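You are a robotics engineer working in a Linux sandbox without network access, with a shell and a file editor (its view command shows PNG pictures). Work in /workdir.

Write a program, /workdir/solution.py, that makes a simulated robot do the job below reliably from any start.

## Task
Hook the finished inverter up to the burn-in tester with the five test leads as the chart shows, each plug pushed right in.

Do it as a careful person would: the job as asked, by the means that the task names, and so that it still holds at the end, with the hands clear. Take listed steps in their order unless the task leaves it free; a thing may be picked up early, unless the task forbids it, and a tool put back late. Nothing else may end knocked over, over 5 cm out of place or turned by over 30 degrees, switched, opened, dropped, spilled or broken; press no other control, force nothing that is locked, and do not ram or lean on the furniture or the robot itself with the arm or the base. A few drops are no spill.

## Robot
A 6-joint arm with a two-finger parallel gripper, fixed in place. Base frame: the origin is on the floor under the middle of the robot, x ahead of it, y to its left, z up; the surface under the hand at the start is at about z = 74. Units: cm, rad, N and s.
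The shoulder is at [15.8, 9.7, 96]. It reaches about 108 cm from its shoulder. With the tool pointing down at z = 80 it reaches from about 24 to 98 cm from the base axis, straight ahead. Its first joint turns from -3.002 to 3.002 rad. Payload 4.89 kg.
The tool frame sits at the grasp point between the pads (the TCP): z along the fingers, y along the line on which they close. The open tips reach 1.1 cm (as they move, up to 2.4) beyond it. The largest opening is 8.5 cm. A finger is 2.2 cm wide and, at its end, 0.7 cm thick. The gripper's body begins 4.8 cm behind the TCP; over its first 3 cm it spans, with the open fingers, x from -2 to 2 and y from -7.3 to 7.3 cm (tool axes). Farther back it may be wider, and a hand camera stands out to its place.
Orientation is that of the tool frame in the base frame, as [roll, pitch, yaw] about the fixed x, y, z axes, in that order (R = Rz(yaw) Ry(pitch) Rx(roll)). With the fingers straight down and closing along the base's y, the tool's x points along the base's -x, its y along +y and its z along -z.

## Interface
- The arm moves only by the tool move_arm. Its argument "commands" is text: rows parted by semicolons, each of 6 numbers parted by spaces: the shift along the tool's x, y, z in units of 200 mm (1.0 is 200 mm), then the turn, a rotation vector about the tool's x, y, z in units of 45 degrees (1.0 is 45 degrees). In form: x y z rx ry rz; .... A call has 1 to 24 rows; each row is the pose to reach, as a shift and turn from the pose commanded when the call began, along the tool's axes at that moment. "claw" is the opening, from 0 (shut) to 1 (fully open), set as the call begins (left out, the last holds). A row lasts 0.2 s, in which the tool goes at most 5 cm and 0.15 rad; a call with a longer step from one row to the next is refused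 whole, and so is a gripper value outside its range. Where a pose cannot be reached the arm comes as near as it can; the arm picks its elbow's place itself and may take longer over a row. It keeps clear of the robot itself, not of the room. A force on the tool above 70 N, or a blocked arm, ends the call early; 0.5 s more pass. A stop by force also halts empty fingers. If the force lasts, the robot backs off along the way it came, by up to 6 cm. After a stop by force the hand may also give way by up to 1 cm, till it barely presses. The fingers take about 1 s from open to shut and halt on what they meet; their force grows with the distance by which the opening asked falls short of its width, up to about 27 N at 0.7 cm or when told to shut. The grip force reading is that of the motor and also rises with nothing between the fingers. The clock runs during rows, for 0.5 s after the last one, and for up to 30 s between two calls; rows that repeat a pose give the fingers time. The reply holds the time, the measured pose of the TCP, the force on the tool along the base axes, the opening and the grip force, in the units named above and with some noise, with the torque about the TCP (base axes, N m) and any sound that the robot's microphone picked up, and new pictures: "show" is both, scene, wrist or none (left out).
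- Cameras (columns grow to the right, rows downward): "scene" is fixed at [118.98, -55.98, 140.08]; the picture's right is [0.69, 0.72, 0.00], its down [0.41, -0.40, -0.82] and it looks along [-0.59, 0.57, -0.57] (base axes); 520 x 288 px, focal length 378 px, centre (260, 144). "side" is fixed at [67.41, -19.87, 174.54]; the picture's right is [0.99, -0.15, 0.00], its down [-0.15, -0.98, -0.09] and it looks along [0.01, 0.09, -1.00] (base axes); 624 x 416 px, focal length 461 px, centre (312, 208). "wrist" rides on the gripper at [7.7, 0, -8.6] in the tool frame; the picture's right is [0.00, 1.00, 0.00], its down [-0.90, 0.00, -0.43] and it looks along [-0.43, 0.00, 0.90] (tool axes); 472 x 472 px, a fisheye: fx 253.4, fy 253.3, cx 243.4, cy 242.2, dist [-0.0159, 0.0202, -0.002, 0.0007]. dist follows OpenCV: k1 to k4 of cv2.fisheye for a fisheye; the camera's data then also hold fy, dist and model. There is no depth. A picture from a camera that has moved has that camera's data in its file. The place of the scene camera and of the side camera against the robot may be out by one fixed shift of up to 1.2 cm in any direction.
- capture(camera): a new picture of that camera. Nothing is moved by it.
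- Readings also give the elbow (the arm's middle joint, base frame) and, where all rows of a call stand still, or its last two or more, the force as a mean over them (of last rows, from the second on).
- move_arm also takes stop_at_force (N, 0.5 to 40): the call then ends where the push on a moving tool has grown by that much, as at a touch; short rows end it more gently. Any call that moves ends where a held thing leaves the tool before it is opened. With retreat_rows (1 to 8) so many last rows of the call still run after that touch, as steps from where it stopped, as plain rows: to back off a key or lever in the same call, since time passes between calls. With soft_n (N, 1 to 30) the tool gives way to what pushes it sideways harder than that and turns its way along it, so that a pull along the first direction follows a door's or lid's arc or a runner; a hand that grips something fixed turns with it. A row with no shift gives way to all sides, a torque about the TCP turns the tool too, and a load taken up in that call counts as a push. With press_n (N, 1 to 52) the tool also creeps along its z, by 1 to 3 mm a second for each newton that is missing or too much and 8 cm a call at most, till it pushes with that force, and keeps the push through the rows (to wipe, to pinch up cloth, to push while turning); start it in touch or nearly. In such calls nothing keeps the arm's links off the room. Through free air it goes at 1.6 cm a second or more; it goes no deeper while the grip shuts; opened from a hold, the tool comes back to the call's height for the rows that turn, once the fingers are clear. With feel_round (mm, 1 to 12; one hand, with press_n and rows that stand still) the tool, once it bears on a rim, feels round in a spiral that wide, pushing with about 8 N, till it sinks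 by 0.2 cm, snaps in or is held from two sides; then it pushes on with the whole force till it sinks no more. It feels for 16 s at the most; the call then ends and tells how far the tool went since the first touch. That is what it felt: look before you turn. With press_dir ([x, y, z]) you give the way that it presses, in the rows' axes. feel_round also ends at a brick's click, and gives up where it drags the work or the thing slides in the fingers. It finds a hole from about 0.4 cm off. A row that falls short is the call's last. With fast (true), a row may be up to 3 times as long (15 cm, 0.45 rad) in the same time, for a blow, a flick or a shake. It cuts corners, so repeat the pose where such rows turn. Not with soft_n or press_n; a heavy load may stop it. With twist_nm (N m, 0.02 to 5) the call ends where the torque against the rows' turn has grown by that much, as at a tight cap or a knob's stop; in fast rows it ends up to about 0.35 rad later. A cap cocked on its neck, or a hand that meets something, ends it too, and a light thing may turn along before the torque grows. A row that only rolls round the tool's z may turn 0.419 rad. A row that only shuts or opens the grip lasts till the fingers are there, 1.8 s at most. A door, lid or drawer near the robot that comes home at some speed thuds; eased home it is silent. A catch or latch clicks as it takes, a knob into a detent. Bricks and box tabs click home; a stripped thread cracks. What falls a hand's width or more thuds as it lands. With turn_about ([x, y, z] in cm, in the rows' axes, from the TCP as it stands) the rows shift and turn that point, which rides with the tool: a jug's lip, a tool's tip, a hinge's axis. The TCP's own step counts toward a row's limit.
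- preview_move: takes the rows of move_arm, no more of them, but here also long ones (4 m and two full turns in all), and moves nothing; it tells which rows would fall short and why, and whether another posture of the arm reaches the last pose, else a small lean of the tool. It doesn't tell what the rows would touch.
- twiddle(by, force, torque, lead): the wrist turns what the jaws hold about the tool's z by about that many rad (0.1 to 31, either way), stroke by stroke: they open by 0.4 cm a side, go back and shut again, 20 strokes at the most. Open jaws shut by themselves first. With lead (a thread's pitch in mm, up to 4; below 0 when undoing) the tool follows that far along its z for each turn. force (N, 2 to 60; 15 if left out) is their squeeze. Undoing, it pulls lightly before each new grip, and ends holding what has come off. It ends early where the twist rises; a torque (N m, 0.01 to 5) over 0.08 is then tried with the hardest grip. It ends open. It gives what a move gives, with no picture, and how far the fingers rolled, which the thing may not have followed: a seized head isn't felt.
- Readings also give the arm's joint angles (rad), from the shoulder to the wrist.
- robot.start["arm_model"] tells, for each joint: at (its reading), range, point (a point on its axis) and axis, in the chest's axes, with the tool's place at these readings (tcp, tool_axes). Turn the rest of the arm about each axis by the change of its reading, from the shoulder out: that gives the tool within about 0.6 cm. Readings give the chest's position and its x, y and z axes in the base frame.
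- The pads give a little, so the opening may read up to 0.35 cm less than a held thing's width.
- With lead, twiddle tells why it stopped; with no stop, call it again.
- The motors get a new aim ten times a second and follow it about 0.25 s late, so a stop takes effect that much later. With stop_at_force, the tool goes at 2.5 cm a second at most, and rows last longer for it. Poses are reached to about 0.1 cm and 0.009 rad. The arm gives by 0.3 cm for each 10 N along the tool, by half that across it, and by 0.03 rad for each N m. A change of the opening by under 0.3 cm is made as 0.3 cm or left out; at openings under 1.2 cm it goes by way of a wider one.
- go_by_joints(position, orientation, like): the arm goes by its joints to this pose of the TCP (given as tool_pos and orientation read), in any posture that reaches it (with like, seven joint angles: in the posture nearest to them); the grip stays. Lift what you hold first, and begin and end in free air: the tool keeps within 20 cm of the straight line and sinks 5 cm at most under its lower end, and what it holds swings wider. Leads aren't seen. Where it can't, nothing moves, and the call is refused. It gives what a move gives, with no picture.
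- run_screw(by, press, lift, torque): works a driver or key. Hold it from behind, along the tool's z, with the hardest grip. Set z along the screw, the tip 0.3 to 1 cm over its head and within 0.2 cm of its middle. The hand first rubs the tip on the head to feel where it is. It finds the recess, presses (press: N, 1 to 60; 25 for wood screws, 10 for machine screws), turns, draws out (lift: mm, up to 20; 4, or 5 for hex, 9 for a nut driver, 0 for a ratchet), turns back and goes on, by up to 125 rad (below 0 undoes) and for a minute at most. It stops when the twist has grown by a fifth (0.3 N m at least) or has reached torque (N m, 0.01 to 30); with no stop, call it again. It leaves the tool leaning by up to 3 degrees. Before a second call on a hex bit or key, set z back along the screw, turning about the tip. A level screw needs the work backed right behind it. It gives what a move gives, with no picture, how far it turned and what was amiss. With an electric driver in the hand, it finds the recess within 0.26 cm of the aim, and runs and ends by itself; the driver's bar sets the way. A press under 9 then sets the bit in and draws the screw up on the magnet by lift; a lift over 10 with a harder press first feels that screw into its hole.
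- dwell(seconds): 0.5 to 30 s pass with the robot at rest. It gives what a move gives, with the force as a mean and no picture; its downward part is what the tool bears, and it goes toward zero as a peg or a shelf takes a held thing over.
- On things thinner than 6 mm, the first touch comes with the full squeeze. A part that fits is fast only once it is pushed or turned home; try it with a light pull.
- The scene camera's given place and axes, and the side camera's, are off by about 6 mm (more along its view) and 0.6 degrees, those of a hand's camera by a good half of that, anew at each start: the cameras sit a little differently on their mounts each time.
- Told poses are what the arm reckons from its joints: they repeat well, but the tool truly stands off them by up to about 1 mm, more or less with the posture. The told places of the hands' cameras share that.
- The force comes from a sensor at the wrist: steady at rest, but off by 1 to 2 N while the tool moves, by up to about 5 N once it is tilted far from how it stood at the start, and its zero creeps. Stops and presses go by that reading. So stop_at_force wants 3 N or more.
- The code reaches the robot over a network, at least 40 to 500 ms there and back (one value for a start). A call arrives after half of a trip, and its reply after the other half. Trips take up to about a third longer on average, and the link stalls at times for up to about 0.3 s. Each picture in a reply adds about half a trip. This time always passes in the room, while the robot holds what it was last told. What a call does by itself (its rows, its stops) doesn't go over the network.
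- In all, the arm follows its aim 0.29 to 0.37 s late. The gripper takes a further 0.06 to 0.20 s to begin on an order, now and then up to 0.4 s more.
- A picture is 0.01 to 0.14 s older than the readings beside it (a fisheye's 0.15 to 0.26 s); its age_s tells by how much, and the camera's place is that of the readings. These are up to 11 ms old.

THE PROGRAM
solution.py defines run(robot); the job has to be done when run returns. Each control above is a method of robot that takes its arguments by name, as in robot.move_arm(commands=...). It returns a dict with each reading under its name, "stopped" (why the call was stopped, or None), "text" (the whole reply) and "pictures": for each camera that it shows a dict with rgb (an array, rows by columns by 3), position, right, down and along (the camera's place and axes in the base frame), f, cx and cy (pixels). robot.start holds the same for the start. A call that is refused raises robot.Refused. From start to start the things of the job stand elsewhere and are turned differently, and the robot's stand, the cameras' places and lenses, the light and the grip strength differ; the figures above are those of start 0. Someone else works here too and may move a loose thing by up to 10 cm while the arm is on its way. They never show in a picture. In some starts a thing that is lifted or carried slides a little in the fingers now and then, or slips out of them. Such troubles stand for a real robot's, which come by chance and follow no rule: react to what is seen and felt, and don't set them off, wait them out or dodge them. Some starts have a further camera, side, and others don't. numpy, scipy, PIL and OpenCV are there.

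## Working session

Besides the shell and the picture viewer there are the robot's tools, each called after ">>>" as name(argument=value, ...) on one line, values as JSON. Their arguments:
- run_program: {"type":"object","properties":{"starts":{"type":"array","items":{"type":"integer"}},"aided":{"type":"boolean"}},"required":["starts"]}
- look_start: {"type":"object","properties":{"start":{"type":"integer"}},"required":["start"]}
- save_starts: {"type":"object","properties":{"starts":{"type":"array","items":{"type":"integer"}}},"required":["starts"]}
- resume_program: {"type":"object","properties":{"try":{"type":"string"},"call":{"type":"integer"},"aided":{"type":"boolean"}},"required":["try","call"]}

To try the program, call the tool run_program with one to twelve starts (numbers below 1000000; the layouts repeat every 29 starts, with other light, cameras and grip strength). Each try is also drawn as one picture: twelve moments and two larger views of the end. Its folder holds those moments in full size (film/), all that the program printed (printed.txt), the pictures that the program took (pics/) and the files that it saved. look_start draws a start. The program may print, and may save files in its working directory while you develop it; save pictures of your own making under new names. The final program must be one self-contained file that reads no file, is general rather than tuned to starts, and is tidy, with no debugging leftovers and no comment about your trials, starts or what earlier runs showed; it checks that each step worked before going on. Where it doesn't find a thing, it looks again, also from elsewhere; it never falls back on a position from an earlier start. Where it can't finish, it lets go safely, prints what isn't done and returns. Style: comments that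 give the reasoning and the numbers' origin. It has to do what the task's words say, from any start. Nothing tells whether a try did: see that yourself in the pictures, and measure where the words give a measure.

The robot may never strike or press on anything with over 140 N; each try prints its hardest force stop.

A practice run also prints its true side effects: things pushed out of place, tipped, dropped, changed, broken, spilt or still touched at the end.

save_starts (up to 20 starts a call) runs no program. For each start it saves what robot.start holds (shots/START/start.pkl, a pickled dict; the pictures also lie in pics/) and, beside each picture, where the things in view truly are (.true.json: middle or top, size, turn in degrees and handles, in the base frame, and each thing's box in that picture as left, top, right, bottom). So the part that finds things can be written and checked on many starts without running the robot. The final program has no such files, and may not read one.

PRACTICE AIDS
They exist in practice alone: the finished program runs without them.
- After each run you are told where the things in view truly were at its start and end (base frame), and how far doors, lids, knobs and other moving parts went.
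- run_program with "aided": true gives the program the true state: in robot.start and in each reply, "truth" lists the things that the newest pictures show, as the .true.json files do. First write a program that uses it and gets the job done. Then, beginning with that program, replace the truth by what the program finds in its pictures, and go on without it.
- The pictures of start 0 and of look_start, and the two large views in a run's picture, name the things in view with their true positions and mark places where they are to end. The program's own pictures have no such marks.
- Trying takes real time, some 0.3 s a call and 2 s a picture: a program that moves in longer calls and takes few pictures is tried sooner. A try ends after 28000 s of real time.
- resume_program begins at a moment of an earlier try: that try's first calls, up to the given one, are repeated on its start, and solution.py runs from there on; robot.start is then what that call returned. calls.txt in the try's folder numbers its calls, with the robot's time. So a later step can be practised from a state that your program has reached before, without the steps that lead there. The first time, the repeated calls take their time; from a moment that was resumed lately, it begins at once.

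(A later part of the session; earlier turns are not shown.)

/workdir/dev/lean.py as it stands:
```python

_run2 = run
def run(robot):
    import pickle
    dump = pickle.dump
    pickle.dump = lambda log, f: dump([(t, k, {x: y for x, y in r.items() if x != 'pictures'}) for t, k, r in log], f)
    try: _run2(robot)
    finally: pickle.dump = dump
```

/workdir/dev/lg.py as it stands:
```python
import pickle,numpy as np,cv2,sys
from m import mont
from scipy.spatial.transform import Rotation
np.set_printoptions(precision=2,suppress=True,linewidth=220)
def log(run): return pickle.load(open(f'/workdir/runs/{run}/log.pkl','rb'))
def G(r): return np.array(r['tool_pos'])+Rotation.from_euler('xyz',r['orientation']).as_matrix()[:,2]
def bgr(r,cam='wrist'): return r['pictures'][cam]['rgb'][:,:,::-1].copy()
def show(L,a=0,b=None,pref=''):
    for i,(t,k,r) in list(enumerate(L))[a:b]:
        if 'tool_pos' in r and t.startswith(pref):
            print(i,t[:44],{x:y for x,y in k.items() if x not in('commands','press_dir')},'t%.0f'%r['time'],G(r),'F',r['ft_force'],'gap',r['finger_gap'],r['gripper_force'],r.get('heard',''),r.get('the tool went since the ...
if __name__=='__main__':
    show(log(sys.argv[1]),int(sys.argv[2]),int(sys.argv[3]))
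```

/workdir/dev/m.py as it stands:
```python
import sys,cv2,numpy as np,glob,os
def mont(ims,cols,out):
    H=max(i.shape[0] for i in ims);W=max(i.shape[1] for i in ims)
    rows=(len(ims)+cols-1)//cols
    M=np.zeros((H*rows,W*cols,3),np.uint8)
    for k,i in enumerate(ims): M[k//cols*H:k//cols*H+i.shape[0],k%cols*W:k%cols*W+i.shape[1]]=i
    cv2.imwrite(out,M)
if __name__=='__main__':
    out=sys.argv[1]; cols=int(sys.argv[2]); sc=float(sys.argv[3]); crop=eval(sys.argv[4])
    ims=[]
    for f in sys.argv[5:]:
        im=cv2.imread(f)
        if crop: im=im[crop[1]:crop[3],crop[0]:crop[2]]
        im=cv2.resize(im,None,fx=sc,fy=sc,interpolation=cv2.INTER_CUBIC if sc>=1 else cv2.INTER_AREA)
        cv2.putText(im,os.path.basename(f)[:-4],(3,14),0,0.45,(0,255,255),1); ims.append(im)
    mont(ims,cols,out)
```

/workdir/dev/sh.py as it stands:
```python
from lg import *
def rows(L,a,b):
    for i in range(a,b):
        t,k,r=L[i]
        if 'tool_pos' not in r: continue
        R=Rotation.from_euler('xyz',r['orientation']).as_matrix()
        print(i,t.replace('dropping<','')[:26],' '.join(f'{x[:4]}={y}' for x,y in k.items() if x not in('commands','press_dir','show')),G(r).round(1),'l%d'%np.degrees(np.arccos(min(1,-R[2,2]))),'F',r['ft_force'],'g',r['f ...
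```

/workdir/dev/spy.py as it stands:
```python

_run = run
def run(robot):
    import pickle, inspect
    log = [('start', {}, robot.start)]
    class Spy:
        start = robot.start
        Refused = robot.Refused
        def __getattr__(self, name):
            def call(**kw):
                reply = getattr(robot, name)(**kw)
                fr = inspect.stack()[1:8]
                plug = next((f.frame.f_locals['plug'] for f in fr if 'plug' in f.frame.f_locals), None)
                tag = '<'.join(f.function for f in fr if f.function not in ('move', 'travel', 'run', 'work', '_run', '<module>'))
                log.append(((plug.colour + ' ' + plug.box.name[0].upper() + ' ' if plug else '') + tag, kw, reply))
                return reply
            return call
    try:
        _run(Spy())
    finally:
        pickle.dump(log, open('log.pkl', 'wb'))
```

>>> run_program(starts=[482,483,484,485,486,487,488,489,490,491,492,493])

```text
start 482: the program ran to its end; ended at 627 s after 242 calls; force stops 0; side effects: none; picture: runs/073_start482/film.png
truly, at the start (base frame, cm): red test lead middle [74.0, -4.7, 75.1]; red plug middle [53.5, -4.8, 76.9], turned 0.0 degrees; red plug middle [94.5, -4.8, 76.9], turned 180.0 degrees; black test lead middle [74.0, -1.9, 75.0]; black plug middle [50.9, -2.1, 76.9], turned 0.0 degrees; black plug middle [97.1, -2.1, 76.9], turned 180.0 degrees; brown test lead middle [74.0, 0.7, 75.1]; brown plug middle [53.5, 0.6, 76.9], turned 0.0 degrees; brown plug middle [94.5, 0.6, 76.9], turned 180.0 degrees; blue test lead middle [74.0, 3.5, 75.0]; blue plug middle [50.9, 3.3, 76.9], turned 0.0 degrees; blue plug middle [97.1, 3.3, 76.9], turned -180.0 degrees; green test lead middle [74.0, 6.1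, 75.1]; green plug middle [53.5, 6.0, 76.9], turned 0.0 degrees; green plug middle [94.5, 6.0, 76.9], turned 180.0 degrees
truly, at the end (base frame, cm): red test lead middle [65.8, 8.9, 77.5]; red plug middle [52.9, 13.6, 79.9], turned -72.0 degrees; red plug middle [79.5, 19.8, 79.9], turned -144.0 degrees; black test lead middle [72.5, 7.6, 77.5]; black plug middle [57.1, 13.6, 79.9], turned -60.0 degrees; black plug middle [84.8, 19.8, 79.9], turned -142.0 degrees; brown test lead middle [75.7, 6.0, 76.9]; brown plug middle [61.3, 13.6, 79.9], turned -68.0 degrees; brown plug middle [90.2, 13.6, 79.9], turned -111.0 degrees; blue test lead middle [72.0, 3.5, 76.8]; blue plug middle [65.5, 13.6, 79.9], turned -77.0 degrees; blue plug middle [84.8, 13.6, 79.9], turned -108.0 degrees; green test lead middle [74.3, 4.9, 76.4]; green plug middle [69.7, 13.6, 79.9], turned -77.0 degrees; green plug middle [79.5, 13.6, 79.9], turned -102.0 degrees; burn-in tester middle [87.5, 16.6, 76.6], turned 0.0 degrees
All five leads are plugged in.

start 483: the program ran to its end; ended at 538 s after 192 calls; force stops 0; side effects: none; picture: runs/073_start483/film.png
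truly, at the start (base frame, cm): red test lead middle [74.0, -9.7, 75.1]; red plug middle [53.5, -9.8, 76.9], turned 0.0 degrees; red plug middle [94.5, -9.8, 76.9], turned 180.0 degrees; black test lead middle [74.0, -6.9, 75.0]; black plug middle [50.9, -7.1, 76.9], turned 0.0 degrees; black plug middle [97.1, -7.1, 76.9], turned 180.0 degrees; brown test lead middle [74.0, -4.3, 75.1]; brown plug middle [53.5, -4.4, 76.9], turned 0.0 degrees; brown plug middle [94.5, -4.4, 76.9], turned 180.0 degrees; blue test lead middle [74.0, -1.5, 75.0]; blue plug middle [50.9, -1.7, 76.9], turned 0.0 degrees; blue plug middle [97.1, -1.7, 76.9], turned -180.0 degrees; green test lead middle [74.0, 1.1, 75.1]; green plug middle [53.5, 1.0, 76.9], turned 0.0 degrees; green plug middle [94.5, 1.0, 76.9], turned 180.0 degrees; finished inverter middle [60.5, 11.6, 76.6], turned 0.0 degrees
truly, at the end (base frame, cm): red test lead middle [65.9, 3.9, 77.4]; red plug middle [52.9, 8.6, 79.9], turned -71.0 degrees; red plug middle [79.5, 14.8, 79.9], turned -145.0 degrees; black test lead middle [72.7, 2.7, 77.5]; black plug middle [57.1, 8.6, 79.9], turned -57.0 degrees; black plug middle [84.8, 14.8, 79.9], turned -146.0 degrees; brown test lead middle [75.7, 1.0, 76.8]; brown plug middle [61.3, 8.6, 79.9], turned -69.0 degrees; brown plug middle [90.2, 8.6, 79.9], turned -111.0 degrees; blue test lead middle [72.4, -1.7, 76.8]; blue plug middle [65.5, 8.6, 79.9], turned -74.0 degrees; blue plug middle [84.8, 8.6, 79.9], turned -109.0 degrees; green test lead middle [74.3, 0.1, 76.4]; green plug middle [69.7, 8.6, 79.9], turned -74.0 degrees; green plug middle [79.5, 8.6, 79.9], turned -106.0 degrees; burn-in tester middle [87.5, 11.6, 76.6], turned 0.0 degrees
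All five leads are plugged in.

start 484: the program ran to its end; ended at 770 s after 284 calls; force stops 0; side effects: none; picture: runs/073_start484/film.png
truly, at the start (base frame, cm): red test lead middle [69.0, -9.7, 75.1]; red plug middle [48.5, -9.8, 76.9], turned 0.0 degrees; red plug middle [89.5, -9.8, 76.9], turned 180.0 degrees; black test lead middle [69.0, -7.0, 75.0]; black plug middle [45.9, -7.1, 76.9], turned 0.0 degrees; black plug middle [92.1, -7.1, 76.9], turned 180.0 degrees; brown test lead middle [69.0, -4.3, 75.1]; brown plug middle [48.5, -4.4, 76.9], turned 0.0 degrees; brown plug middle [89.5, -4.4, 76.9], turned 180.0 degrees; blue test lead middle [69.0, -1.6, 75.0]; blue plug middle [45.9, -1.7, 76.9], turned 0.0 degrees; blue plug middle [92.1, -1.7, 76.9], turned 180.0 degrees; green test lead middle [69.0, 1.1, 75.1]; green plug middle [48.5, 1.0, 76.9], turned 0.0 degrees; green plug middle [89.5, 1.0, 76.9], turned 180.0 degrees
truly, at the end (base frame, cm): red test lead middle [62.6, 4.6, 77.5]; red plug middle [47.9, 8.6, 79.9], turned -13.0 degrees; red plug middle [74.5, 14.8, 79.9], turned -142.0 degrees; black test lead middle [67.8, 2.8, 77.5]; black plug middle [52.1, 8.6, 79.9], turned -51.0 degrees; black plug middle [79.8, 14.8, 79.9], turned -144.0 degrees; brown test lead middle [70.6, 1.0, 76.7]; brown plug middle [56.3, 8.6, 79.9], turned -67.0 degrees; brown plug middle [85.2, 8.6, 79.9], turned -117.0 degrees; blue test lead middle [67.1, -1.7, 76.8]; blue plug middle [60.5, 8.6, 79.9], turned -80.0 degrees; blue plug middle [79.8, 8.6, 79.9], turned -114.0 degrees; green test lead middle [69.3, 0.3, 76.3]; green plug middle [64.7, 8.6, 79.9], turned -79.0 degrees; green plug middle [74.5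, 8.6, 79.9], turned -101.0 degrees; burn-in tester middle [82.5, 11.6, 76.6], turned 0.0 degrees
The red lead's plug for the inverter: the pin jams in the hole.
All five leads are plugged in.

start 485: the program ran to its end; ended at 510 s after 190 calls; force stops 0; side effects: none; picture: runs/073_start485/film.png
truly, at the start (base frame, cm): red test lead middle [79.0, -9.7, 75.1]; red plug middle [58.5, -9.8, 76.9], turned 0.0 degrees; red plug middle [99.5, -9.8, 76.9], turned 180.0 degrees; black test lead middle [79.0, -6.9, 75.0]; black plug middle [55.9, -7.1, 76.9], turned 0.0 degrees; black plug middle [102.1, -7.1, 76.9], turned 180.0 degrees; brown test lead middle [79.0, -4.3, 75.1]; brown plug middle [58.5, -4.4, 76.9], turned 0.0 degrees; brown plug middle [99.5, -4.4, 76.9], turned 180.0 degrees; blue test lead middle [79.0, -1.5, 75.0]; blue plug middle [55.9, -1.7, 76.9], turned 0.0 degrees; blue plug middle [102.1, -1.7, 76.9], turned -180.0 degrees; green test lead middle [79.0, 1.1, 75.1]; green plug middle [58.5, 1.0, 76.9], turned 0.0 degrees; green plug middle [99.5, 1.0, 76.9], turned 180.0 degrees; finished inverter middle [65.5, 11.6, 76.6], turned 0.0 degrees
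truly, at the end (base frame, cm): red test lead middle [70.9, 3.9, 77.4]; red plug middle [57.9, 8.6, 79.9], turned -70.0 degrees; red plug middle [84.5, 14.8, 79.9], turned -145.0 degrees; black test lead middle [77.5, 2.5, 77.6]; black plug middle [62.1, 8.6, 79.9], turned -57.0 degrees; black plug middle [89.8, 14.8, 79.9], turned -145.0 degrees; brown test lead middle [80.6, 1.0, 76.8]; brown plug middle [66.3, 8.6, 79.9], turned -68.0 degrees; brown plug middle [95.2, 8.6, 79.9], turned -114.0 degrees; blue test lead middle [76.3, -1.0, 76.7]; blue plug middle [70.5, 8.6, 79.9], turned -74.0 degrees; blue plug middle [89.8, 8.6, 79.9], turned -110.0 degrees; green test lead middle [79.3, 0.2, 76.3]; green plug middle [74.7, 8.6, 79.9], turned -75.0 degrees; green plug middle [84.5, 8.6, 79.9], turned -105.0 degrees; burn-in tester middle [92.5, 11.6, 76.6], turned 0.0 degrees
All five leads are plugged in.

start 486: the program ran to its end; ended at 509 s after 185 calls; force stops 0; side effects: none; picture: runs/073_start486/film.png
truly, at the start (base frame, cm): red test lead middle [74.0, 0.3, 75.1]; red plug middle [53.5, 0.2, 76.9], turned 0.0 degrees; red plug middle [94.5, 0.2, 76.9], turned 180.0 degrees; black test lead middle [74.0, 3.1, 75.0]; black plug middle [50.9, 2.9, 76.9], turned 0.0 degrees; black plug middle [97.1, 2.9, 76.9], turned 180.0 degrees; brown test lead middle [74.0, 5.7, 75.1]; brown plug middle [53.5, 5.6, 76.9], turned 0.0 degrees; brown plug middle [94.5, 5.6, 76.9], turned 180.0 degrees; blue test lead middle [74.0, 8.5, 75.0]; blue plug middle [50.9, 8.3, 76.9], turned 0.0 degrees; blue plug middle [97.1, 8.3, 76.9], turned -180.0 degrees; green test lead middle [74.0, 11.1, 75.1]; green plug middle [53.5, 11.0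, 76.9], turned 0.0 degrees; green plug middle [94.5, 11.0, 76.9], turned 180.0 degrees; finished inverter middle [60.5, 21.6, 76.6], turned 0.0 degrees
truly, at the end (base frame, cm): red test lead middle [65.9, 13.9, 77.4]; red plug middle [52.9, 18.6, 79.9], turned -71.0 degrees; red plug middle [79.5, 24.8, 79.9], turned -144.0 degrees; black test lead middle [72.7, 12.7, 77.5]; black plug middle [57.1, 18.6, 79.9], turned -57.0 degrees; black plug middle [84.8, 24.8, 79.9], turned -144.0 degrees; brown test lead middle [75.7, 11.0, 76.8]; brown plug middle [61.3, 18.6, 79.9], turned -68.0 degrees; brown plug middle [90.2, 18.6, 79.9], turned -110.0 degrees; blue test lead middle [72.4, 8.3, 76.8]; blue plug middle [65.5, 18.6, 79.9], turned -74.0 degrees; blue plug middle [84.8, 18.6, 79.9], turned -109.0 degrees; green test lead middle [74.2, 10.1, 76.4]; green plug middle [69.7, 18.6, 79.9], turned -75.0 degrees; green plug middle [79.5, 18.6, 79.9], turned -104.0 degrees; burn-in tester middle [87.5, 21.6, 76.6], turned 0.0 degrees
All five leads are plugged in.

start 487: the program ran to its end; ended at 573 s after 200 calls; force stops 1, the hardest at 80 N; side effects: none; picture: runs/073_start487/film.png
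truly, at the start (base frame, cm): red test lead middle [79.0, -14.7, 75.1]; red plug middle [58.5, -14.8, 76.9], turned 0.0 degrees; red plug middle [99.5, -14.8, 76.9], turned 180.0 degrees; black test lead middle [79.0, -12.0, 75.0]; black plug middle [55.9, -12.1, 76.9], turned 0.0 degrees; black plug middle [102.1, -12.1, 76.9], turned 180.0 degrees; brown test lead middle [79.0, -9.3, 75.1]; brown plug middle [58.5, -9.4, 76.9], turned 0.0 degrees; brown plug middle [99.5, -9.4, 76.9], turned 180.0 degrees; blue test lead middle [79.0, -6.6, 75.0]; blue plug middle [55.9, -6.7, 76.9], turned 0.0 degrees; blue plug middle [102.1, -6.7, 76.9], turned 180.0 degrees; green test lead middle [79.0, -3.9, 75.1]; green plug middle [58.5, -4.0, 76.9], turned 0.0 degrees; green plug middle [99.5, -4.0, 76.9], turned 180.0 degrees; door lever middle [18.9, 37.2, 102.1], turned to -0.0 degrees (shut 0.0, open 40.0)
truly, at the end (base frame, cm): red test lead middle [70.8, -1.1, 77.4]; red plug middle [57.9, 3.6, 79.9], turned -72.0 degrees; red plug middle [84.5, 9.8, 79.9], turned -144.0 degrees; black test lead middle [77.4, -2.6, 77.6]; black plug middle [62.1, 3.6, 79.9], turned -58.0 degrees; black plug middle [89.8, 9.8, 79.9], turned -142.0 degrees; brown test lead middle [80.7, -4.0, 76.8]; brown plug middle [66.3, 3.6, 79.9], turned -68.0 degrees; brown plug middle [95.2, 3.6, 79.9], turned -111.0 degrees; blue test lead middle [76.3, -6.0, 76.7]; blue plug middle [70.5, 3.6, 79.9], turned -74.0 degrees; blue plug middle [89.8, 3.6, 79.9], turned -109.0 degrees; green test lead middle [79.2, -4.9, 76.4]; green plug middle [74.7, 3.6, 79.9], turned -75.0 degrees; green plug middle [84.5, 3.6, 79.9], turned -103.0 degrees; burn-in tester middle [92.5, 6.6, 76.6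], turned 0.0 degrees
truly, parts that move: door lever turns from 0 (shut) to 40 (open) degrees: -0 at the start, -0 to -0 on the way, -0 at the end
All five leads are plugged in.

start 488: the program ran to its end; ended at 589 s after 215 calls; force stops 0; side effects: none; picture: runs/073_start488/film.png
truly, at the start (base frame, cm): red test lead middle [74.0, -4.7, 75.1]; red plug middle [53.5, -4.8, 76.9], turned 0.0 degrees; red plug middle [94.5, -4.8, 76.9], turned 180.0 degrees; black test lead middle [74.0, -2.0, 75.0]; black plug middle [50.9, -2.1, 76.9], turned 0.0 degrees; black plug middle [97.1, -2.1, 76.9], turned 180.0 degrees; brown test lead middle [74.0, 0.7, 75.1]; brown plug middle [53.5, 0.6, 76.9], turned 0.0 degrees; brown plug middle [94.5, 0.6, 76.9], turned 180.0 degrees; blue test lead middle [74.0, 3.4, 75.0]; blue plug middle [50.9, 3.3, 76.9], turned 0.0 degrees; blue plug middle [97.1, 3.3, 76.9], turned 180.0 degrees; green test lead middle [74.0, 6.1, 75.1]; green plug middle [53.5, 6.0, 76.9], turned 0.0 degrees; green plug middle [94.5, 6.0, 76.9], turned 180.0 degrees; door lever middle [13.9, 47.2, 102.1], turned to -0.0 degrees (shut 0.0, open 40.0)
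truly, at the end (base frame, cm): red test lead middle [65.9, 8.9, 77.4]; red plug middle [52.9, 13.6, 79.9], turned -70.0 degrees; red plug middle [79.5, 19.8, 79.9], turned -145.0 degrees; black test lead middle [72.3, 7.5, 77.5]; black plug middle [57.1, 13.6, 79.9], turned -65.0 degrees; black plug middle [84.8, 19.8, 79.9], turned -142.0 degrees; brown test lead middle [75.7, 5.9, 76.9]; brown plug middle [61.3, 13.6, 79.9], turned -68.0 degrees; brown plug middle [90.2, 13.6, 79.9], turned -112.0 degrees; blue test lead middle [71.9, 3.4, 76.8]; blue plug middle [65.5, 13.6, 79.9], turned -75.0 degrees; blue plug middle [84.8, 13.6, 79.9], turned -111.0 degrees; green test lead middle [74.2, 5.0, 76.4]; green plug middle [69.7, 13.6, 79.9], turned -76.0 degrees; green plug middle [79.5, 13.6, 79.9], turned -104.0 degrees; burn-in tester middle [87.5, 16.6, 76.6], turned 0.0 degrees
truly, parts that move: door lever turns from 0 (shut) to 40 (open) degrees: -0 at the start, -0 to -0 on the way, -0 at the end
All five leads are plugged in.

start 489: the program ran to its end; ended at 531 s after 195 calls; force stops 0; side effects: none; picture: runs/073_start489/film.png
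truly, at the start (base frame, cm): red test lead middle [79.0, -9.7, 75.1]; red plug middle [58.5, -9.8, 76.9], turned 0.0 degrees; red plug middle [99.5, -9.8, 76.9], turned 180.0 degrees; black test lead middle [79.0, -6.9, 75.0]; black plug middle [55.9, -7.1, 76.9], turned 0.0 degrees; black plug middle [102.1, -7.1, 76.9], turned 180.0 degrees; brown test lead middle [79.0, -4.3, 75.1]; brown plug middle [58.5, -4.4, 76.9], turned 0.0 degrees; brown plug middle [99.5, -4.4, 76.9], turned 180.0 degrees; blue test lead middle [79.0, -1.5, 75.0]; blue plug middle [55.9, -1.7, 76.9], turned 0.0 degrees; blue plug middle [102.1, -1.7, 76.9], turned -180.0 degrees; green test lead middle [79.0, 1.1, 75.1]; green plug middle [58.5, 1.0, 76.9], turned 0.0 degrees; green plug middle [99.5, 1.0, 76.9], turned 180.0 degrees; finished inverter middle [65.5, 11.6, 76.6], turned 0.0 degrees
truly, at the end (base frame, cm): red test lead middle [70.8, 3.9, 77.4]; red plug middle [57.9, 8.6, 79.9], turned -71.0 degrees; red plug middle [84.5, 14.8, 79.9], turned -145.0 degrees; black test lead middle [77.6, 2.5, 77.6]; black plug middle [62.1, 8.6, 79.9], turned -56.0 degrees; black plug middle [89.8, 14.8, 79.9], turned -142.0 degrees; brown test lead middle [80.7, 1.0, 76.8]; brown plug middle [66.3, 8.6, 79.9], turned -68.0 degrees; brown plug middle [95.2, 8.6, 79.9], turned -112.0 degrees; blue test lead middle [76.4, -1.0, 76.7]; blue plug middle [70.5, 8.6, 79.9], turned -75.0 degrees; blue plug middle [89.8, 8.6, 79.9], turned -109.0 degrees; green test lead middle [79.3, 0.2, 76.3]; green plug middle [74.7, 8.6, 79.9], turned -75.0 degrees; green plug middle [84.5, 8.6, 79.9], turned -105.0 degrees; burn-in tester middle [92.5, 11.6, 76.6], turned 0.0 degrees
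All five leads are plugged in.

start 490: the program ran to its end; ended at 579 s after 188 calls; force stops 0; side effects: none; picture: runs/073_start490/film.png
truly, at the start (base frame, cm): red test lead middle [74.0, 0.3, 75.1]; red plug middle [53.5, 0.2, 76.9], turned 0.0 degrees; red plug middle [94.5, 0.2, 76.9], turned 180.0 degrees; black test lead middle [74.0, 3.0, 75.0]; black plug middle [50.9, 2.9, 76.9], turned 0.0 degrees; black plug middle [97.1, 2.9, 76.9], turned 180.0 degrees; brown test lead middle [74.0, 5.7, 75.1]; brown plug middle [53.5, 5.6, 76.9], turned 0.0 degrees; brown plug middle [94.5, 5.6, 76.9], turned 180.0 degrees; blue test lead middle [74.0, 8.4, 75.0]; blue plug middle [50.9, 8.3, 76.9], turned 0.0 degrees; blue plug middle [97.1, 8.3, 76.9], turned 180.0 degrees; green test lead middle [74.0, 11.1, 75.1]; green plug middle [53.5, 11.0, 76.9], turned 0.0 degrees; green plug middle [94.5, 11.0, 76.9], turned 180.0 degrees; finished inverter middle [60.5, 21.6, 76.6], turned 0.0 degrees
truly, at the end (base frame, cm): red test lead middle [65.9, 13.9, 77.5]; red plug middle [52.9, 18.6, 79.9], turned -72.0 degrees; red plug middle [79.5, 24.8, 79.9], turned -145.0 degrees; black test lead middle [72.7, 12.7, 77.5]; black plug middle [57.1, 18.6, 79.9], turned -56.0 degrees; black plug middle [84.8, 24.8, 79.9], turned -143.0 degrees; brown test lead middle [75.7, 11.0, 76.8]; brown plug middle [61.3, 18.6, 79.9], turned -69.0 degrees; brown plug middle [90.2, 18.6, 79.9], turned -111.0 degrees; blue test lead middle [72.5, 8.3, 76.8]; blue plug middle [65.5, 18.6, 79.9], turned -73.0 degrees; blue plug middle [84.8, 18.6, 80.0], turned -109.0 degrees; green test lead middle [74.3, 10.0, 76.3]; green plug middle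 [69.7, 18.6, 79.9], turned -76.0 degrees; green plug middle [79.5, 18.6, 79.9], turned -105.0 degrees; burn-in tester middle [87.5, 21.6, 76.6], turned 0.0 degrees
All five leads are plugged in.

start 491: the program ran to its end; ended at 593 s after 206 calls; force stops 0; side effects: none; picture: runs/073_start491/film.png
truly, at the start (base frame, cm): red test lead middle [79.0, -14.7, 75.1]; red plug middle [58.5, -14.8, 76.9], turned 0.0 degrees; red plug middle [99.5, -14.8, 76.9], turned 180.0 degrees; black test lead middle [79.0, -11.9, 75.0]; black plug middle [55.9, -12.1, 76.9], turned 0.0 degrees; black plug middle [102.1, -12.1, 76.9], turned 180.0 degrees; brown test lead middle [79.0, -9.3, 75.1]; brown plug middle [58.5, -9.4, 76.9], turned 0.0 degrees; brown plug middle [99.5, -9.4, 76.9], turned 180.0 degrees; blue test lead middle [79.0, -6.5, 75.0]; blue plug middle [55.9, -6.7, 76.9], turned 0.0 degrees; blue plug middle [102.1, -6.7, 76.9], turned -180.0 degrees; green test lead middle [79.0, -3.9, 75.1]; green plug middle [58.5, -4.0, 76.9], turned 0.0 degrees; green plug middle [99.5, -4.0, 76.9], turned 180.0 degrees
truly, at the end (base frame, cm): red test lead middle [70.8, -1.1, 77.5]; red plug middle [57.9, 3.6, 79.9], turned -72.0 degrees; red plug middle [84.5, 9.8, 79.9], turned -144.0 degrees; black test lead middle [77.5, -2.4, 77.5]; black plug middle [62.1, 3.6, 79.9], turned -59.0 degrees; black plug middle [89.8, 9.8, 79.9], turned -144.0 degrees; brown test lead middle [80.8, -4.0, 76.9]; brown plug middle [66.3, 3.6, 79.9], turned -68.0 degrees; brown plug middle [95.2, 3.6, 79.9], turned -109.0 degrees; blue test lead middle [76.9, -6.5, 76.8]; blue plug middle [70.5, 3.6, 79.9], turned -80.0 degrees; blue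 plug middle [89.8, 3.6, 79.9], turned -108.0 degrees; green test lead middle [79.2, -5.1, 76.4]; green plug middle [74.7, 3.6, 79.9], turned -76.0 degrees; green plug middle [84.5, 3.6, 79.9], turned -105.0 degrees; burn-in tester middle [92.5, 6.6, 76.6], turned 0.0 degrees
All five leads are plugged in.

start 492: the program ran to its end; ended at 536 s after 196 calls; force stops 0; side effects: none; picture: runs/073_start492/film.png
truly, at the start (base frame, cm): red test lead middle [74.0, -4.7, 75.1]; red plug middle [53.5, -4.8, 76.9], turned 0.0 degrees; red plug middle [94.5, -4.8, 76.9], turned 180.0 degrees; black test lead middle [74.0, -1.9, 75.0]; black plug middle [50.9, -2.1, 76.9], turned 0.0 degrees; black plug middle [97.1, -2.1, 76.9], turned 180.0 degrees; brown test lead middle [74.0, 0.7, 75.1]; brown plug middle [53.5, 0.6, 76.9], turned 0.0 degrees; brown plug middle [94.5, 0.6, 76.9], turned 180.0 degrees; blue test lead middle [74.0, 3.5, 75.0]; blue plug middle [50.9, 3.3, 76.9], turned 0.0 degrees; blue plug middle [97.1, 3.3, 76.9], turned -180.0 degrees; green test lead middle [74.0, 6.1, 75.1]; green plug middle [53.5, 6.0, 76.9], turned 0.0 degrees; green plug middle [94.5, 6.0, 76.9], turned 180.0 degrees; finished inverter middle [60.5, 16.6, 76.6], turned 0.0 degrees
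truly, at the end (base frame, cm): red test lead middle [65.8, 8.9, 77.4]; red plug middle [52.9, 13.6, 79.9], turned -71.0 degrees; red plug middle [79.5, 19.8, 79.9], turned -144.0 degrees; black test lead middle [72.6, 7.5, 77.6]; black plug middle [57.1, 13.6, 79.9], turned -56.0 degrees; black plug middle [84.8, 19.8, 79.9], turned -143.0 degrees; brown test lead middle [75.7, 6.0, 76.8]; brown plug middle [61.3, 13.6, 79.9], turned -68.0 degrees; brown plug middle [90.2, 13.6, 79.9], turned -111.0 degrees; blue test lead middle [71.3, 4.0, 76.7]; blue plug middle [65.5, 13.6, 79.9], turned -74.0 degrees; blue plug middle [84.8, 13.6, 79.9], turned -110.0 degrees; green test lead middle [74.2, 5.1, 76.4]; green plug middle [69.7, 13.6, 79.9], turned -74.0 degrees; green plug middle [79.5, 13.6, 79.9], turned -105.0 degrees; burn-in tester middle [87.5, 16.6, 76.6], turned 0.0 degrees
All five leads are plugged in.

start 493: the program ran to its end; ended at 533 s after 202 calls; force stops 0; side effects: none; picture: runs/073_start493/film.png
truly, at the start (base frame, cm): red test lead middle [69.0, -14.7, 75.1]; red plug middle [48.5, -14.8, 76.9], turned 0.0 degrees; red plug middle [89.5, -14.8, 76.9], turned 180.0 degrees; black test lead middle [69.0, -12.0, 75.0]; black plug middle [45.9, -12.1, 76.9], turned 0.0 degrees; black plug middle [92.1, -12.1, 76.9], turned 180.0 degrees; brown test lead middle [69.0, -9.3, 75.1]; brown plug middle [48.5, -9.4, 76.9], turned 0.0 degrees; brown plug middle [89.5, -9.4, 76.9], turned 180.0 degrees; blue test lead middle [69.0, -6.6, 75.0]; blue plug middle [45.9, -6.7, 76.9], turned 0.0 degrees; blue plug middle [92.1, -6.7, 76.9], turned 180.0 degrees; green test lead middle [69.0, -3.9, 75.1]; green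 plug middle [48.5, -4.0, 76.9], turned 0.0 degrees; green plug middle [89.5, -4.0, 76.9], turned 180.0 degrees; door lever middle [8.9, 37.2, 102.1], turned to -0.0 degrees (shut 0.0, open 40.0)
truly, at the end (base frame, cm): red test lead middle [60.9, -1.1, 77.4]; red plug middle [47.9, 3.6, 79.9], turned -72.0 degrees; red plug middle [74.5, 9.8, 79.9], turned -145.0 degrees; black test lead middle [67.6, -2.4, 77.5]; black plug middle [52.1, 3.6, 79.9], turned -58.0 degrees; black plug middle [79.8, 9.8, 79.9], turned -141.0 degrees; brown test lead middle [70.8, -4.0, 76.8]; brown plug middle [56.3, 3.6, 79.9], turned -68.0 degrees; brown plug middle [85.2, 3.6, 79.9], turned -110.0 degrees; blue test lead middle [67.0, -6.6, 76.8]; blue plug middle [60.5, 3.6, 79.9], turned -75.0 degrees; blue plug middle [79.8, 3.6, 79.9], turned -110.0 degrees; green test lead middle [69.3, -4.9, 76.4]; green plug middle [64.7, 3.6, 79.9], turned -76.0 degrees; green plug middle [74.5, 3.6, 79.9], turned -104.0 degrees; burn-in tester middle [82.5, 6.6, 76.6], turned 0.0 degrees
truly, parts that move: door lever turns from 0 (shut) to 40 (open) degrees: -0 at the start, -0 to -0 on the way, -0 at the end
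All five leads are plugged in.
```

```bash
cd /workdir/runs/073_start487 && ls && head -5 calls.txt | cut -c1-300 && grep -n -i "limit\|80 N" calls.txt | cut -c1-400; awk '{print length}' calls.txt | sort -n | tail -1
```

```text
calls.txt
film
film.png
pics
printed.txt
solution.py
1 0.1 s capture
2 2.2 s move_arm
3 6.1 s move_arm
4 7.6 s move_arm
5 9.9 s move_arm
20
```

View /workdir/runs/073_start487/film.png

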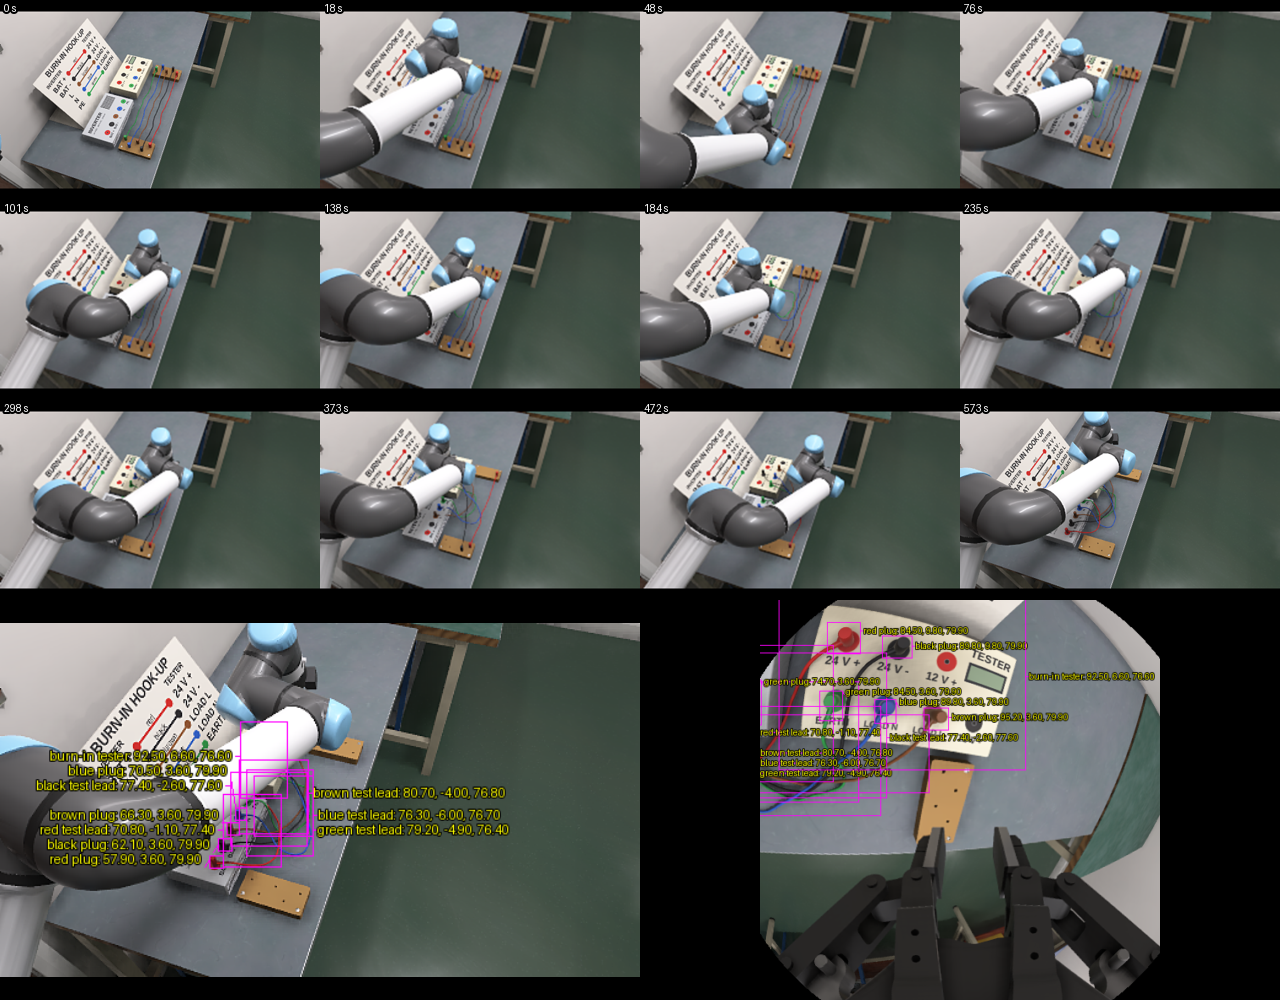

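```bash
cd /workdir/runs/073_start487 && python - <<'E'
t=[float(l.split()[1]) for l in open('calls.txt')]
import os,re
pics={int(re.match(r'\d+',f).group()) for f in os.listdir('pics')}
print(' '.join(f'{i+1}:{b-a:.1f}' for i,(a,b) in enumerate(zip([0]+t,t))))
print(sorted(pics))
E
cd /workdir/dev; cat main.py spy.py lean.py > ../solution.py
```

```text
1:0.1 2:2.1 3:3.9 4:1.5 5:2.3 6:2.4 7:2.2 8:3.2 9:2.4 10:2.8 11:1.6 12:2.1 13:4.7 14:3.5 15:1.4 16:5.6 17:5.7 18:1.1 19:1.6 20:1.1 21:1.3 22:2.9 23:5.8 24:5.7 25:8.6 26:2.9 27:2.8 28:1.9 29:1.3 30:1.1 31:3.0 32:1.5 33:5.6 34:5.7 35:1.2 36:1.7 37:1.0 38:1.3 39:2.9 40:5.9 41:5.6 42:8.8 43:2.9 44:2.9 45:2.8 46:1.9 47:1.3 48:1.1 49:3.1 50:1.4 51:5.6 52:5.7 53:1.1 54:1.6 55:1.1 56:1.3 57:3.0 58:5.8 59:5.7 60:2.9 61:2.8 62:2.9 63:1.9 64:1.2 65:1.1 66:3.1 67:1.4 68:5.7 69:5.6 70:1.1 71:1.5 72:1.0 73:1.6 74:2.9 75:5.9 76:5.7 77:2.8 78:2.8 79:2.9 80:1.9 81:1.3 82:1.0 83:3.1 84:1.4 85:5.7 86:5.6 87:1.1 88:1.5 89:1.0 90:1.5 91:2.9 92:5.9 93:5.7 94:3.3 95:2.8 96:2.9 97:1.9 98:1.3 99:1.1 100:3.0 101:1.4 102:5.7 103:5.7 104:1.0 105:1.5 106:1.1 107:1.4 108:3.1 109:5.9 110:5.6 111:5.9 112:2.9 113:2.9 114:1.8 115:2.9 116:1.9 117:1.3 118:1.0 119:2.9 120:1.4 121:5.7 122:5.6 123:1.1 124:1.7 125:1.0 126:1.5 127:2.1 128:5.9 129:4.7 130:1.0 131:3.9 132:1.1 133:5.1 134:2.5 135:2.8 136:2.9 137:2.9 138:1.9 139:1.2 140:1.1 141:2.9 142:1.4 143:5.7 144:5.6 145:1.1 146:1.7 147:1.0 148:1.5 149:2.9 150:5.9 151:5.6 152:6.8 153:2.8 154:2.9 155:2.5 156:1.3 157:1.0 158:3.1 159:1.4 160:5.7 161:5.6 162:1.1 163:1.7 164:1.0 165:1.7 166:2.1 167:5.9 168:4.7 169:1.0 170:4.1 171:1.1 172:5.4 173:2.4 174:2.9 175:2.9 176:1.9 177:1.2 178:1.1 179:2.7 180:1.4 181:5.7 182:5.7 183:1.0 184:1.5 185:1.1 186:1.6 187:2.9 188:5.9 189:5.6 190:4.8 191:2.8 192:1.9 193:1.3 194:1.1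 195:2.0 196:1.8 197:1.8 198:1.9 199:2.0 200:2.0
[0, 1, 3, 5, 6, 7, 9, 10, 12, 13, 16, 19, 30, 43, 54, 68, 78, 89, 99, 110, 119, 130, 139, 152, 161, 177, 186, 196, 205, 219, 228, 237, 238, 239, 240, 241, 242]
```

>>> run_program(starts=[487], aided=true)

```text
start 487: the program ran to its end; ended at 588 s after 210 calls; force stops 0; side effects: none; picture: runs/074_start487/film.png
truly, at the start (base frame, cm): red test lead middle [79.0, -14.7, 75.1]; red plug middle [58.5, -14.8, 76.9], turned 0.0 degrees; red plug middle [99.5, -14.8, 76.9], turned 180.0 degrees; black test lead middle [79.0, -12.0, 75.0]; black plug middle [55.9, -12.1, 76.9], turned 0.0 degrees; black plug middle [102.1, -12.1, 76.9], turned 180.0 degrees; brown test lead middle [79.0, -9.3, 75.1]; brown plug middle [58.5, -9.4, 76.9], turned 0.0 degrees; brown plug middle [99.5, -9.4, 76.9], turned 180.0 degrees; blue test lead middle [79.0, -6.6, 75.0]; blue plug middle [55.9, -6.7, 76.9], turned 0.0 degrees; blue plug middle [102.1, -6.7, 76.9], turned 180.0 degrees; green test lead middle [79.0, -3.9, 75.1]; green plug middle [58.5, -4.0, 76.9], turned 0.0 degrees; green plug middle [99.5, -4.0, 76.9], turned 180.0 degrees; door lever middle [18.9, 37.2, 102.1], turned to -0.0 degrees (shut 0.0, open 40.0)
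truly, at the end (base frame, cm): red test lead middle [70.8, -1.1, 77.5]; red plug middle [57.9, 3.6, 79.9], turned -73.0 degrees; red plug middle [84.5, 9.8, 79.9], turned -144.0 degrees; black test lead middle [77.5, -2.4, 77.5]; black plug middle [62.1, 3.6, 79.9], turned -60.0 degrees; black plug middle [89.8, 9.8, 79.9], turned -143.0 degrees; brown test lead middle [80.8, -4.1, 76.9]; brown plug middle [66.3, 3.6, 79.9], turned -68.0 degrees; brown plug middle [95.2, 3.6, 79.9], turned -111.0 degrees; blue test lead middle [77.2, -6.6, 76.8]; blue plug middle [70.5, 3.6, 79.9], turned -73.0 degrees; blue plug middle [89.8, 3.6, 79.9], turned -109.0 degrees; green test lead middle [79.2, -5.0, 76.4]; green plug middle [74.7, 3.6, 79.9], turned -75.0 degrees; green plug middle [84.5, 3.6, 79.9], turned -104.0 degrees; burn-in tester middle [92.5, 6.6, 76.6], turned 0.0 degrees
truly, parts that move: door lever turns from 0 (shut) to 40 (open) degrees: -0 at the start, -0 to -0 on the way, -0 at the end
All five leads are plugged in.
```

```bash
cd /workdir && cat > solution.py <<'E'
def run(robot):
    print(robot.start["text"])
E
```

```text
(no output)
```

>>> resume_program(try="073_start487", call=114)

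```text
start 487: the program ran to its end; ended at 337 s after 0 calls; force stops 1, the hardest at 80 N; side effects: bt brown tester plug is still touched; picture: runs/075_start487/film.png
truly, at the start (base frame, cm): red test lead middle [79.0, -14.7, 75.1]; red plug middle [58.5, -14.8, 76.9], turned 0.0 degrees; red plug middle [99.5, -14.8, 76.9], turned 180.0 degrees; black test lead middle [79.0, -12.0, 75.0]; black plug middle [55.9, -12.1, 76.9], turned 0.0 degrees; black plug middle [102.1, -12.1, 76.9], turned 180.0 degrees; brown test lead middle [79.0, -9.3, 75.1]; brown plug middle [58.5, -9.4, 76.9], turned 0.0 degrees; brown plug middle [99.5, -9.4, 76.9], turned 180.0 degrees; blue test lead middle [79.0, -6.6, 75.0]; blue plug middle [55.9, -6.7, 76.9], turned 0.0 degrees; blue plug middle [102.1, -6.7, 76.9], turned 180.0 degrees; green test lead middle [79.0, -3.9, 75.1]; green plug middle [58.5, -4.0, 76.9], turned 0.0 degrees; green plug middle [99.5, -4.0, 76.9], turned 180.0 degrees; door lever middle [18.9, 37.2, 102.1], turned to -0.0 degrees (shut 0.0, open 40.0)
truly, at the end (base frame, cm): red test lead middle [79.0, -14.7, 75.1]; red plug middle [58.5, -14.8, 76.9], turned 0.0 degrees; red plug middle [99.5, -14.8, 76.9], turned 180.0 degrees; black test lead middle [79.0, -12.0, 75.0]; black plug middle [55.9, -12.1, 76.9], turned 0.0 degrees; black plug middle [102.1, -12.1, 76.9], turned 180.0 degrees; brown test lead middle [80.8, -4.1, 76.9]; brown plug middle [66.3, 3.6, 79.9], turned -69.0 degrees; brown plug middle [95.2, 3.5, 79.9], turned -110.0 degrees; blue test lead middle [79.8, -7.1, 76.5]; blue plug middle [70.5, 3.6, 79.9], turned -70.0 degrees; blue plug middle [89.8, 3.6, 79.9], turned -105.0 degrees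; green test lead middle [79.2, -4.9, 76.4]; green plug middle [74.7, 3.6, 79.9], turned -73.0 degrees; green plug middle [84.5, 3.6, 79.9], turned -107.0 degrees; burn-in tester middle [92.5, 6.6, 76.6], turned 0.0 degrees
truly, parts that move: door lever turns from 0 (shut) to 40 (open) degrees: -0 at the start, -0 to -0 on the way, -0 at the end
time: 336.7
tool_pos: [94.95, 2.87, 81.71]
orientation: [3.14, 0.377, -1.918]
ft_force: [-2.7, 0.8, 3.7]
mean force: [1.31, 2.26, 30.25]
ft_torque: [-0.24, 0.19, 0.0]
finger_gap: 1.22
gripper_force: 27.0
joint angles: [-0.22, 1.093, 0.0, 0.784, 1.925, 1.197, -1.436]
elbow: [42.99, -7.62, 115.59]
joints allow a turn about the tool's z of: [4.363, -1.571]
chest position: [-0.02, 0.01, 96.01]
chest axes: [[1.0, 0.0, 0.0001], [0.0, 1.0, 0.0], [-0.0001, 0.0, 1.0]]
heard: snap
stops so far: 1, the hardest at 80 N
stopped in row 6: the force on the tool passed its limit at 80 N (the readings are from after the stop); the commanded pose is now the measured one
```

```bash
cd /workdir/dev && cp main_v13.py ../solution.py && python - <<'E'
from sh import *
L=log('074_start487')
for i,(t,k,r) in enumerate(L):
    if 'press' in t and t[:7] in('brown T','blue T ','black T'): rows(L,i,i+1)
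E
```

```text
77 blue T press_down<find_hol pres=14 feel=4 [89.7  3.4 81.5] l20 F [0.3, 1.3, 2.9] g 1.3 27.1  10: it sank and bears aga
78 blue T press_down<press_ho pres=22 soft=1 [89.7  3.4 81.1] l20 F [3.1, 0.6, 20.9] g 1.3 26.2 snap 
79 blue T press_down<press_ho pres=14 [89.7  3.4 81.1] l20 F [5.3, -0.1, 13.6] g 1.3 27.1  
120 brown T press_down<tap_abo pres=14 [95.1  3.2 81.8] l20 F [-3.1, 2.0, 12.5] g 1.22 26.5  
121 brown T press_down<press_h pres=22 soft=1 [95.   3.2 81.4] l20 F [-0.6, 0.6, 18.1] g 1.22 26.5  
122 brown T press_down<press_h pres=30 soft=1 [95.   3.2 81.2] l20 F [0.5, 0.6, 29.0] g 1.22 26.9 snap 
123 brown T press_down<press_h pres=14 [95.1  3.2 81.2] l20 F [4.1, -0.3, 13.8] g 1.22 27.4  
148 black T press_down<tap_abo pres=14 [89.6  9.6 81.9] l20 F [-2.2, 1.7, 13.0] g 1.22 26.1  
149 black T press_down<press_h pres=22 soft=1 [89.5  9.6 81.7] l21 F [1.7, 1.2, 20.5] g 1.22 26.6  
150 black T press_down<press_h pres=30 soft=1 [89.6  9.6 81.2] l20 F [-0.7, 2.0, 30.9] g 1.22 26.7 snap 
151 black T press_down<press_h pres=14 [89.6  9.6 81.3] l20 F [3.5, 1.0, 13.9] g 1.22 26.2  
```

```bash
cd /workdir && md5sum solution.py dev/main_v13.py && ls -d runs/*start660 && ls runs/*start660/pics | head -30 && cat runs/*start660/printed.txt && cd dev && python m.py ../view/a.png 3 1 "None" $(ls ../runs/*start660/pics/*wrist.png | sed -n 1,2p) $(ls ../runs/*start660/pics/*scene.png | head -1)
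```

```text
ee2bb7226af810f5e32b10bf9aa9ebd9  solution.py
ee2bb7226af810f5e32b10bf9aa9ebd9  dev/main_v13.py
runs/062_start660
000_scene.json
000_scene.png
000_side.json
000_side.png
000_wrist.json
000_wrist.png
001_scene.json
001_scene.png
003_wrist.json
003_wrist.png
005_wrist.json
005_wrist.png
006_wrist.json
006_wrist.png
008_wrist.json
008_wrist.png
009_scene.json
009_scene.png
010_side.json
010_side.png
012_wrist.json
012_wrist.png
014_wrist.json
014_wrist.png
015_wrist.json
015_wrist.png
017_wrist.json
017_wrist.png
018_scene.json
018_scene.png
Survey: the sockets were not found.
Survey: the sockets were not found.
Survey: the sockets were not found.
Survey: the sockets were not found.
Not done: red lead, brown lead, green lead, blue lead, black lead.
```

View /workdir/view/a.png

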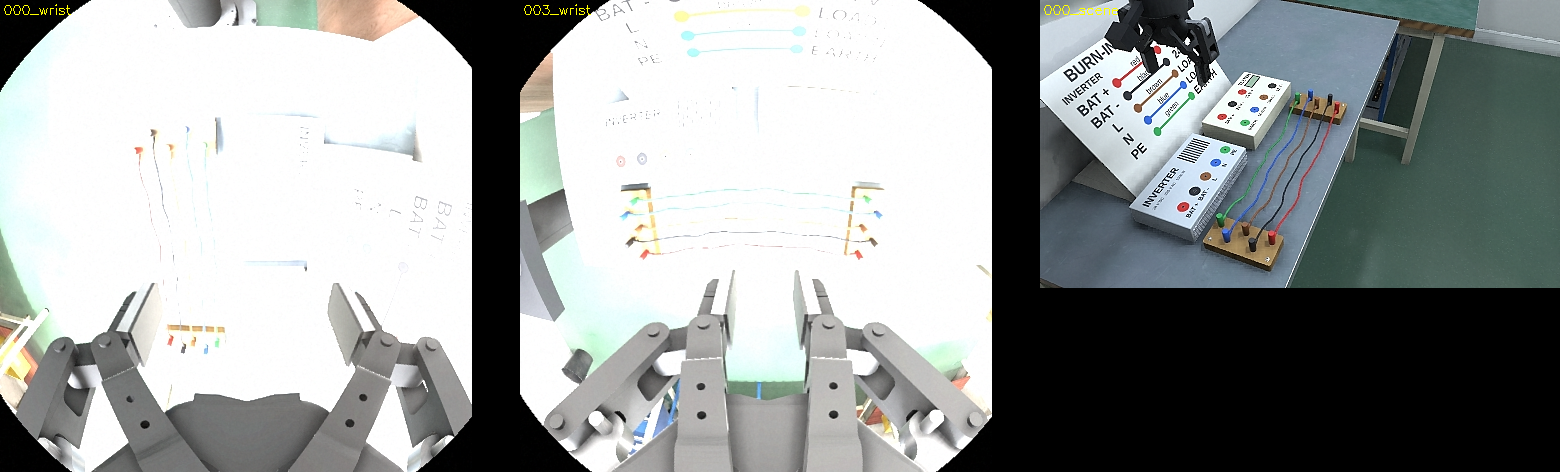

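```bash
cd /workdir && md5sum solution.py && grep -n -i -E "open\(|pickle|imwrite|truth|debug|trial|start [0-9]" solution.py; awk 'length>120' solution.py
```

```text
ee2bb7226af810f5e32b10bf9aa9ebd9  solution.py
```

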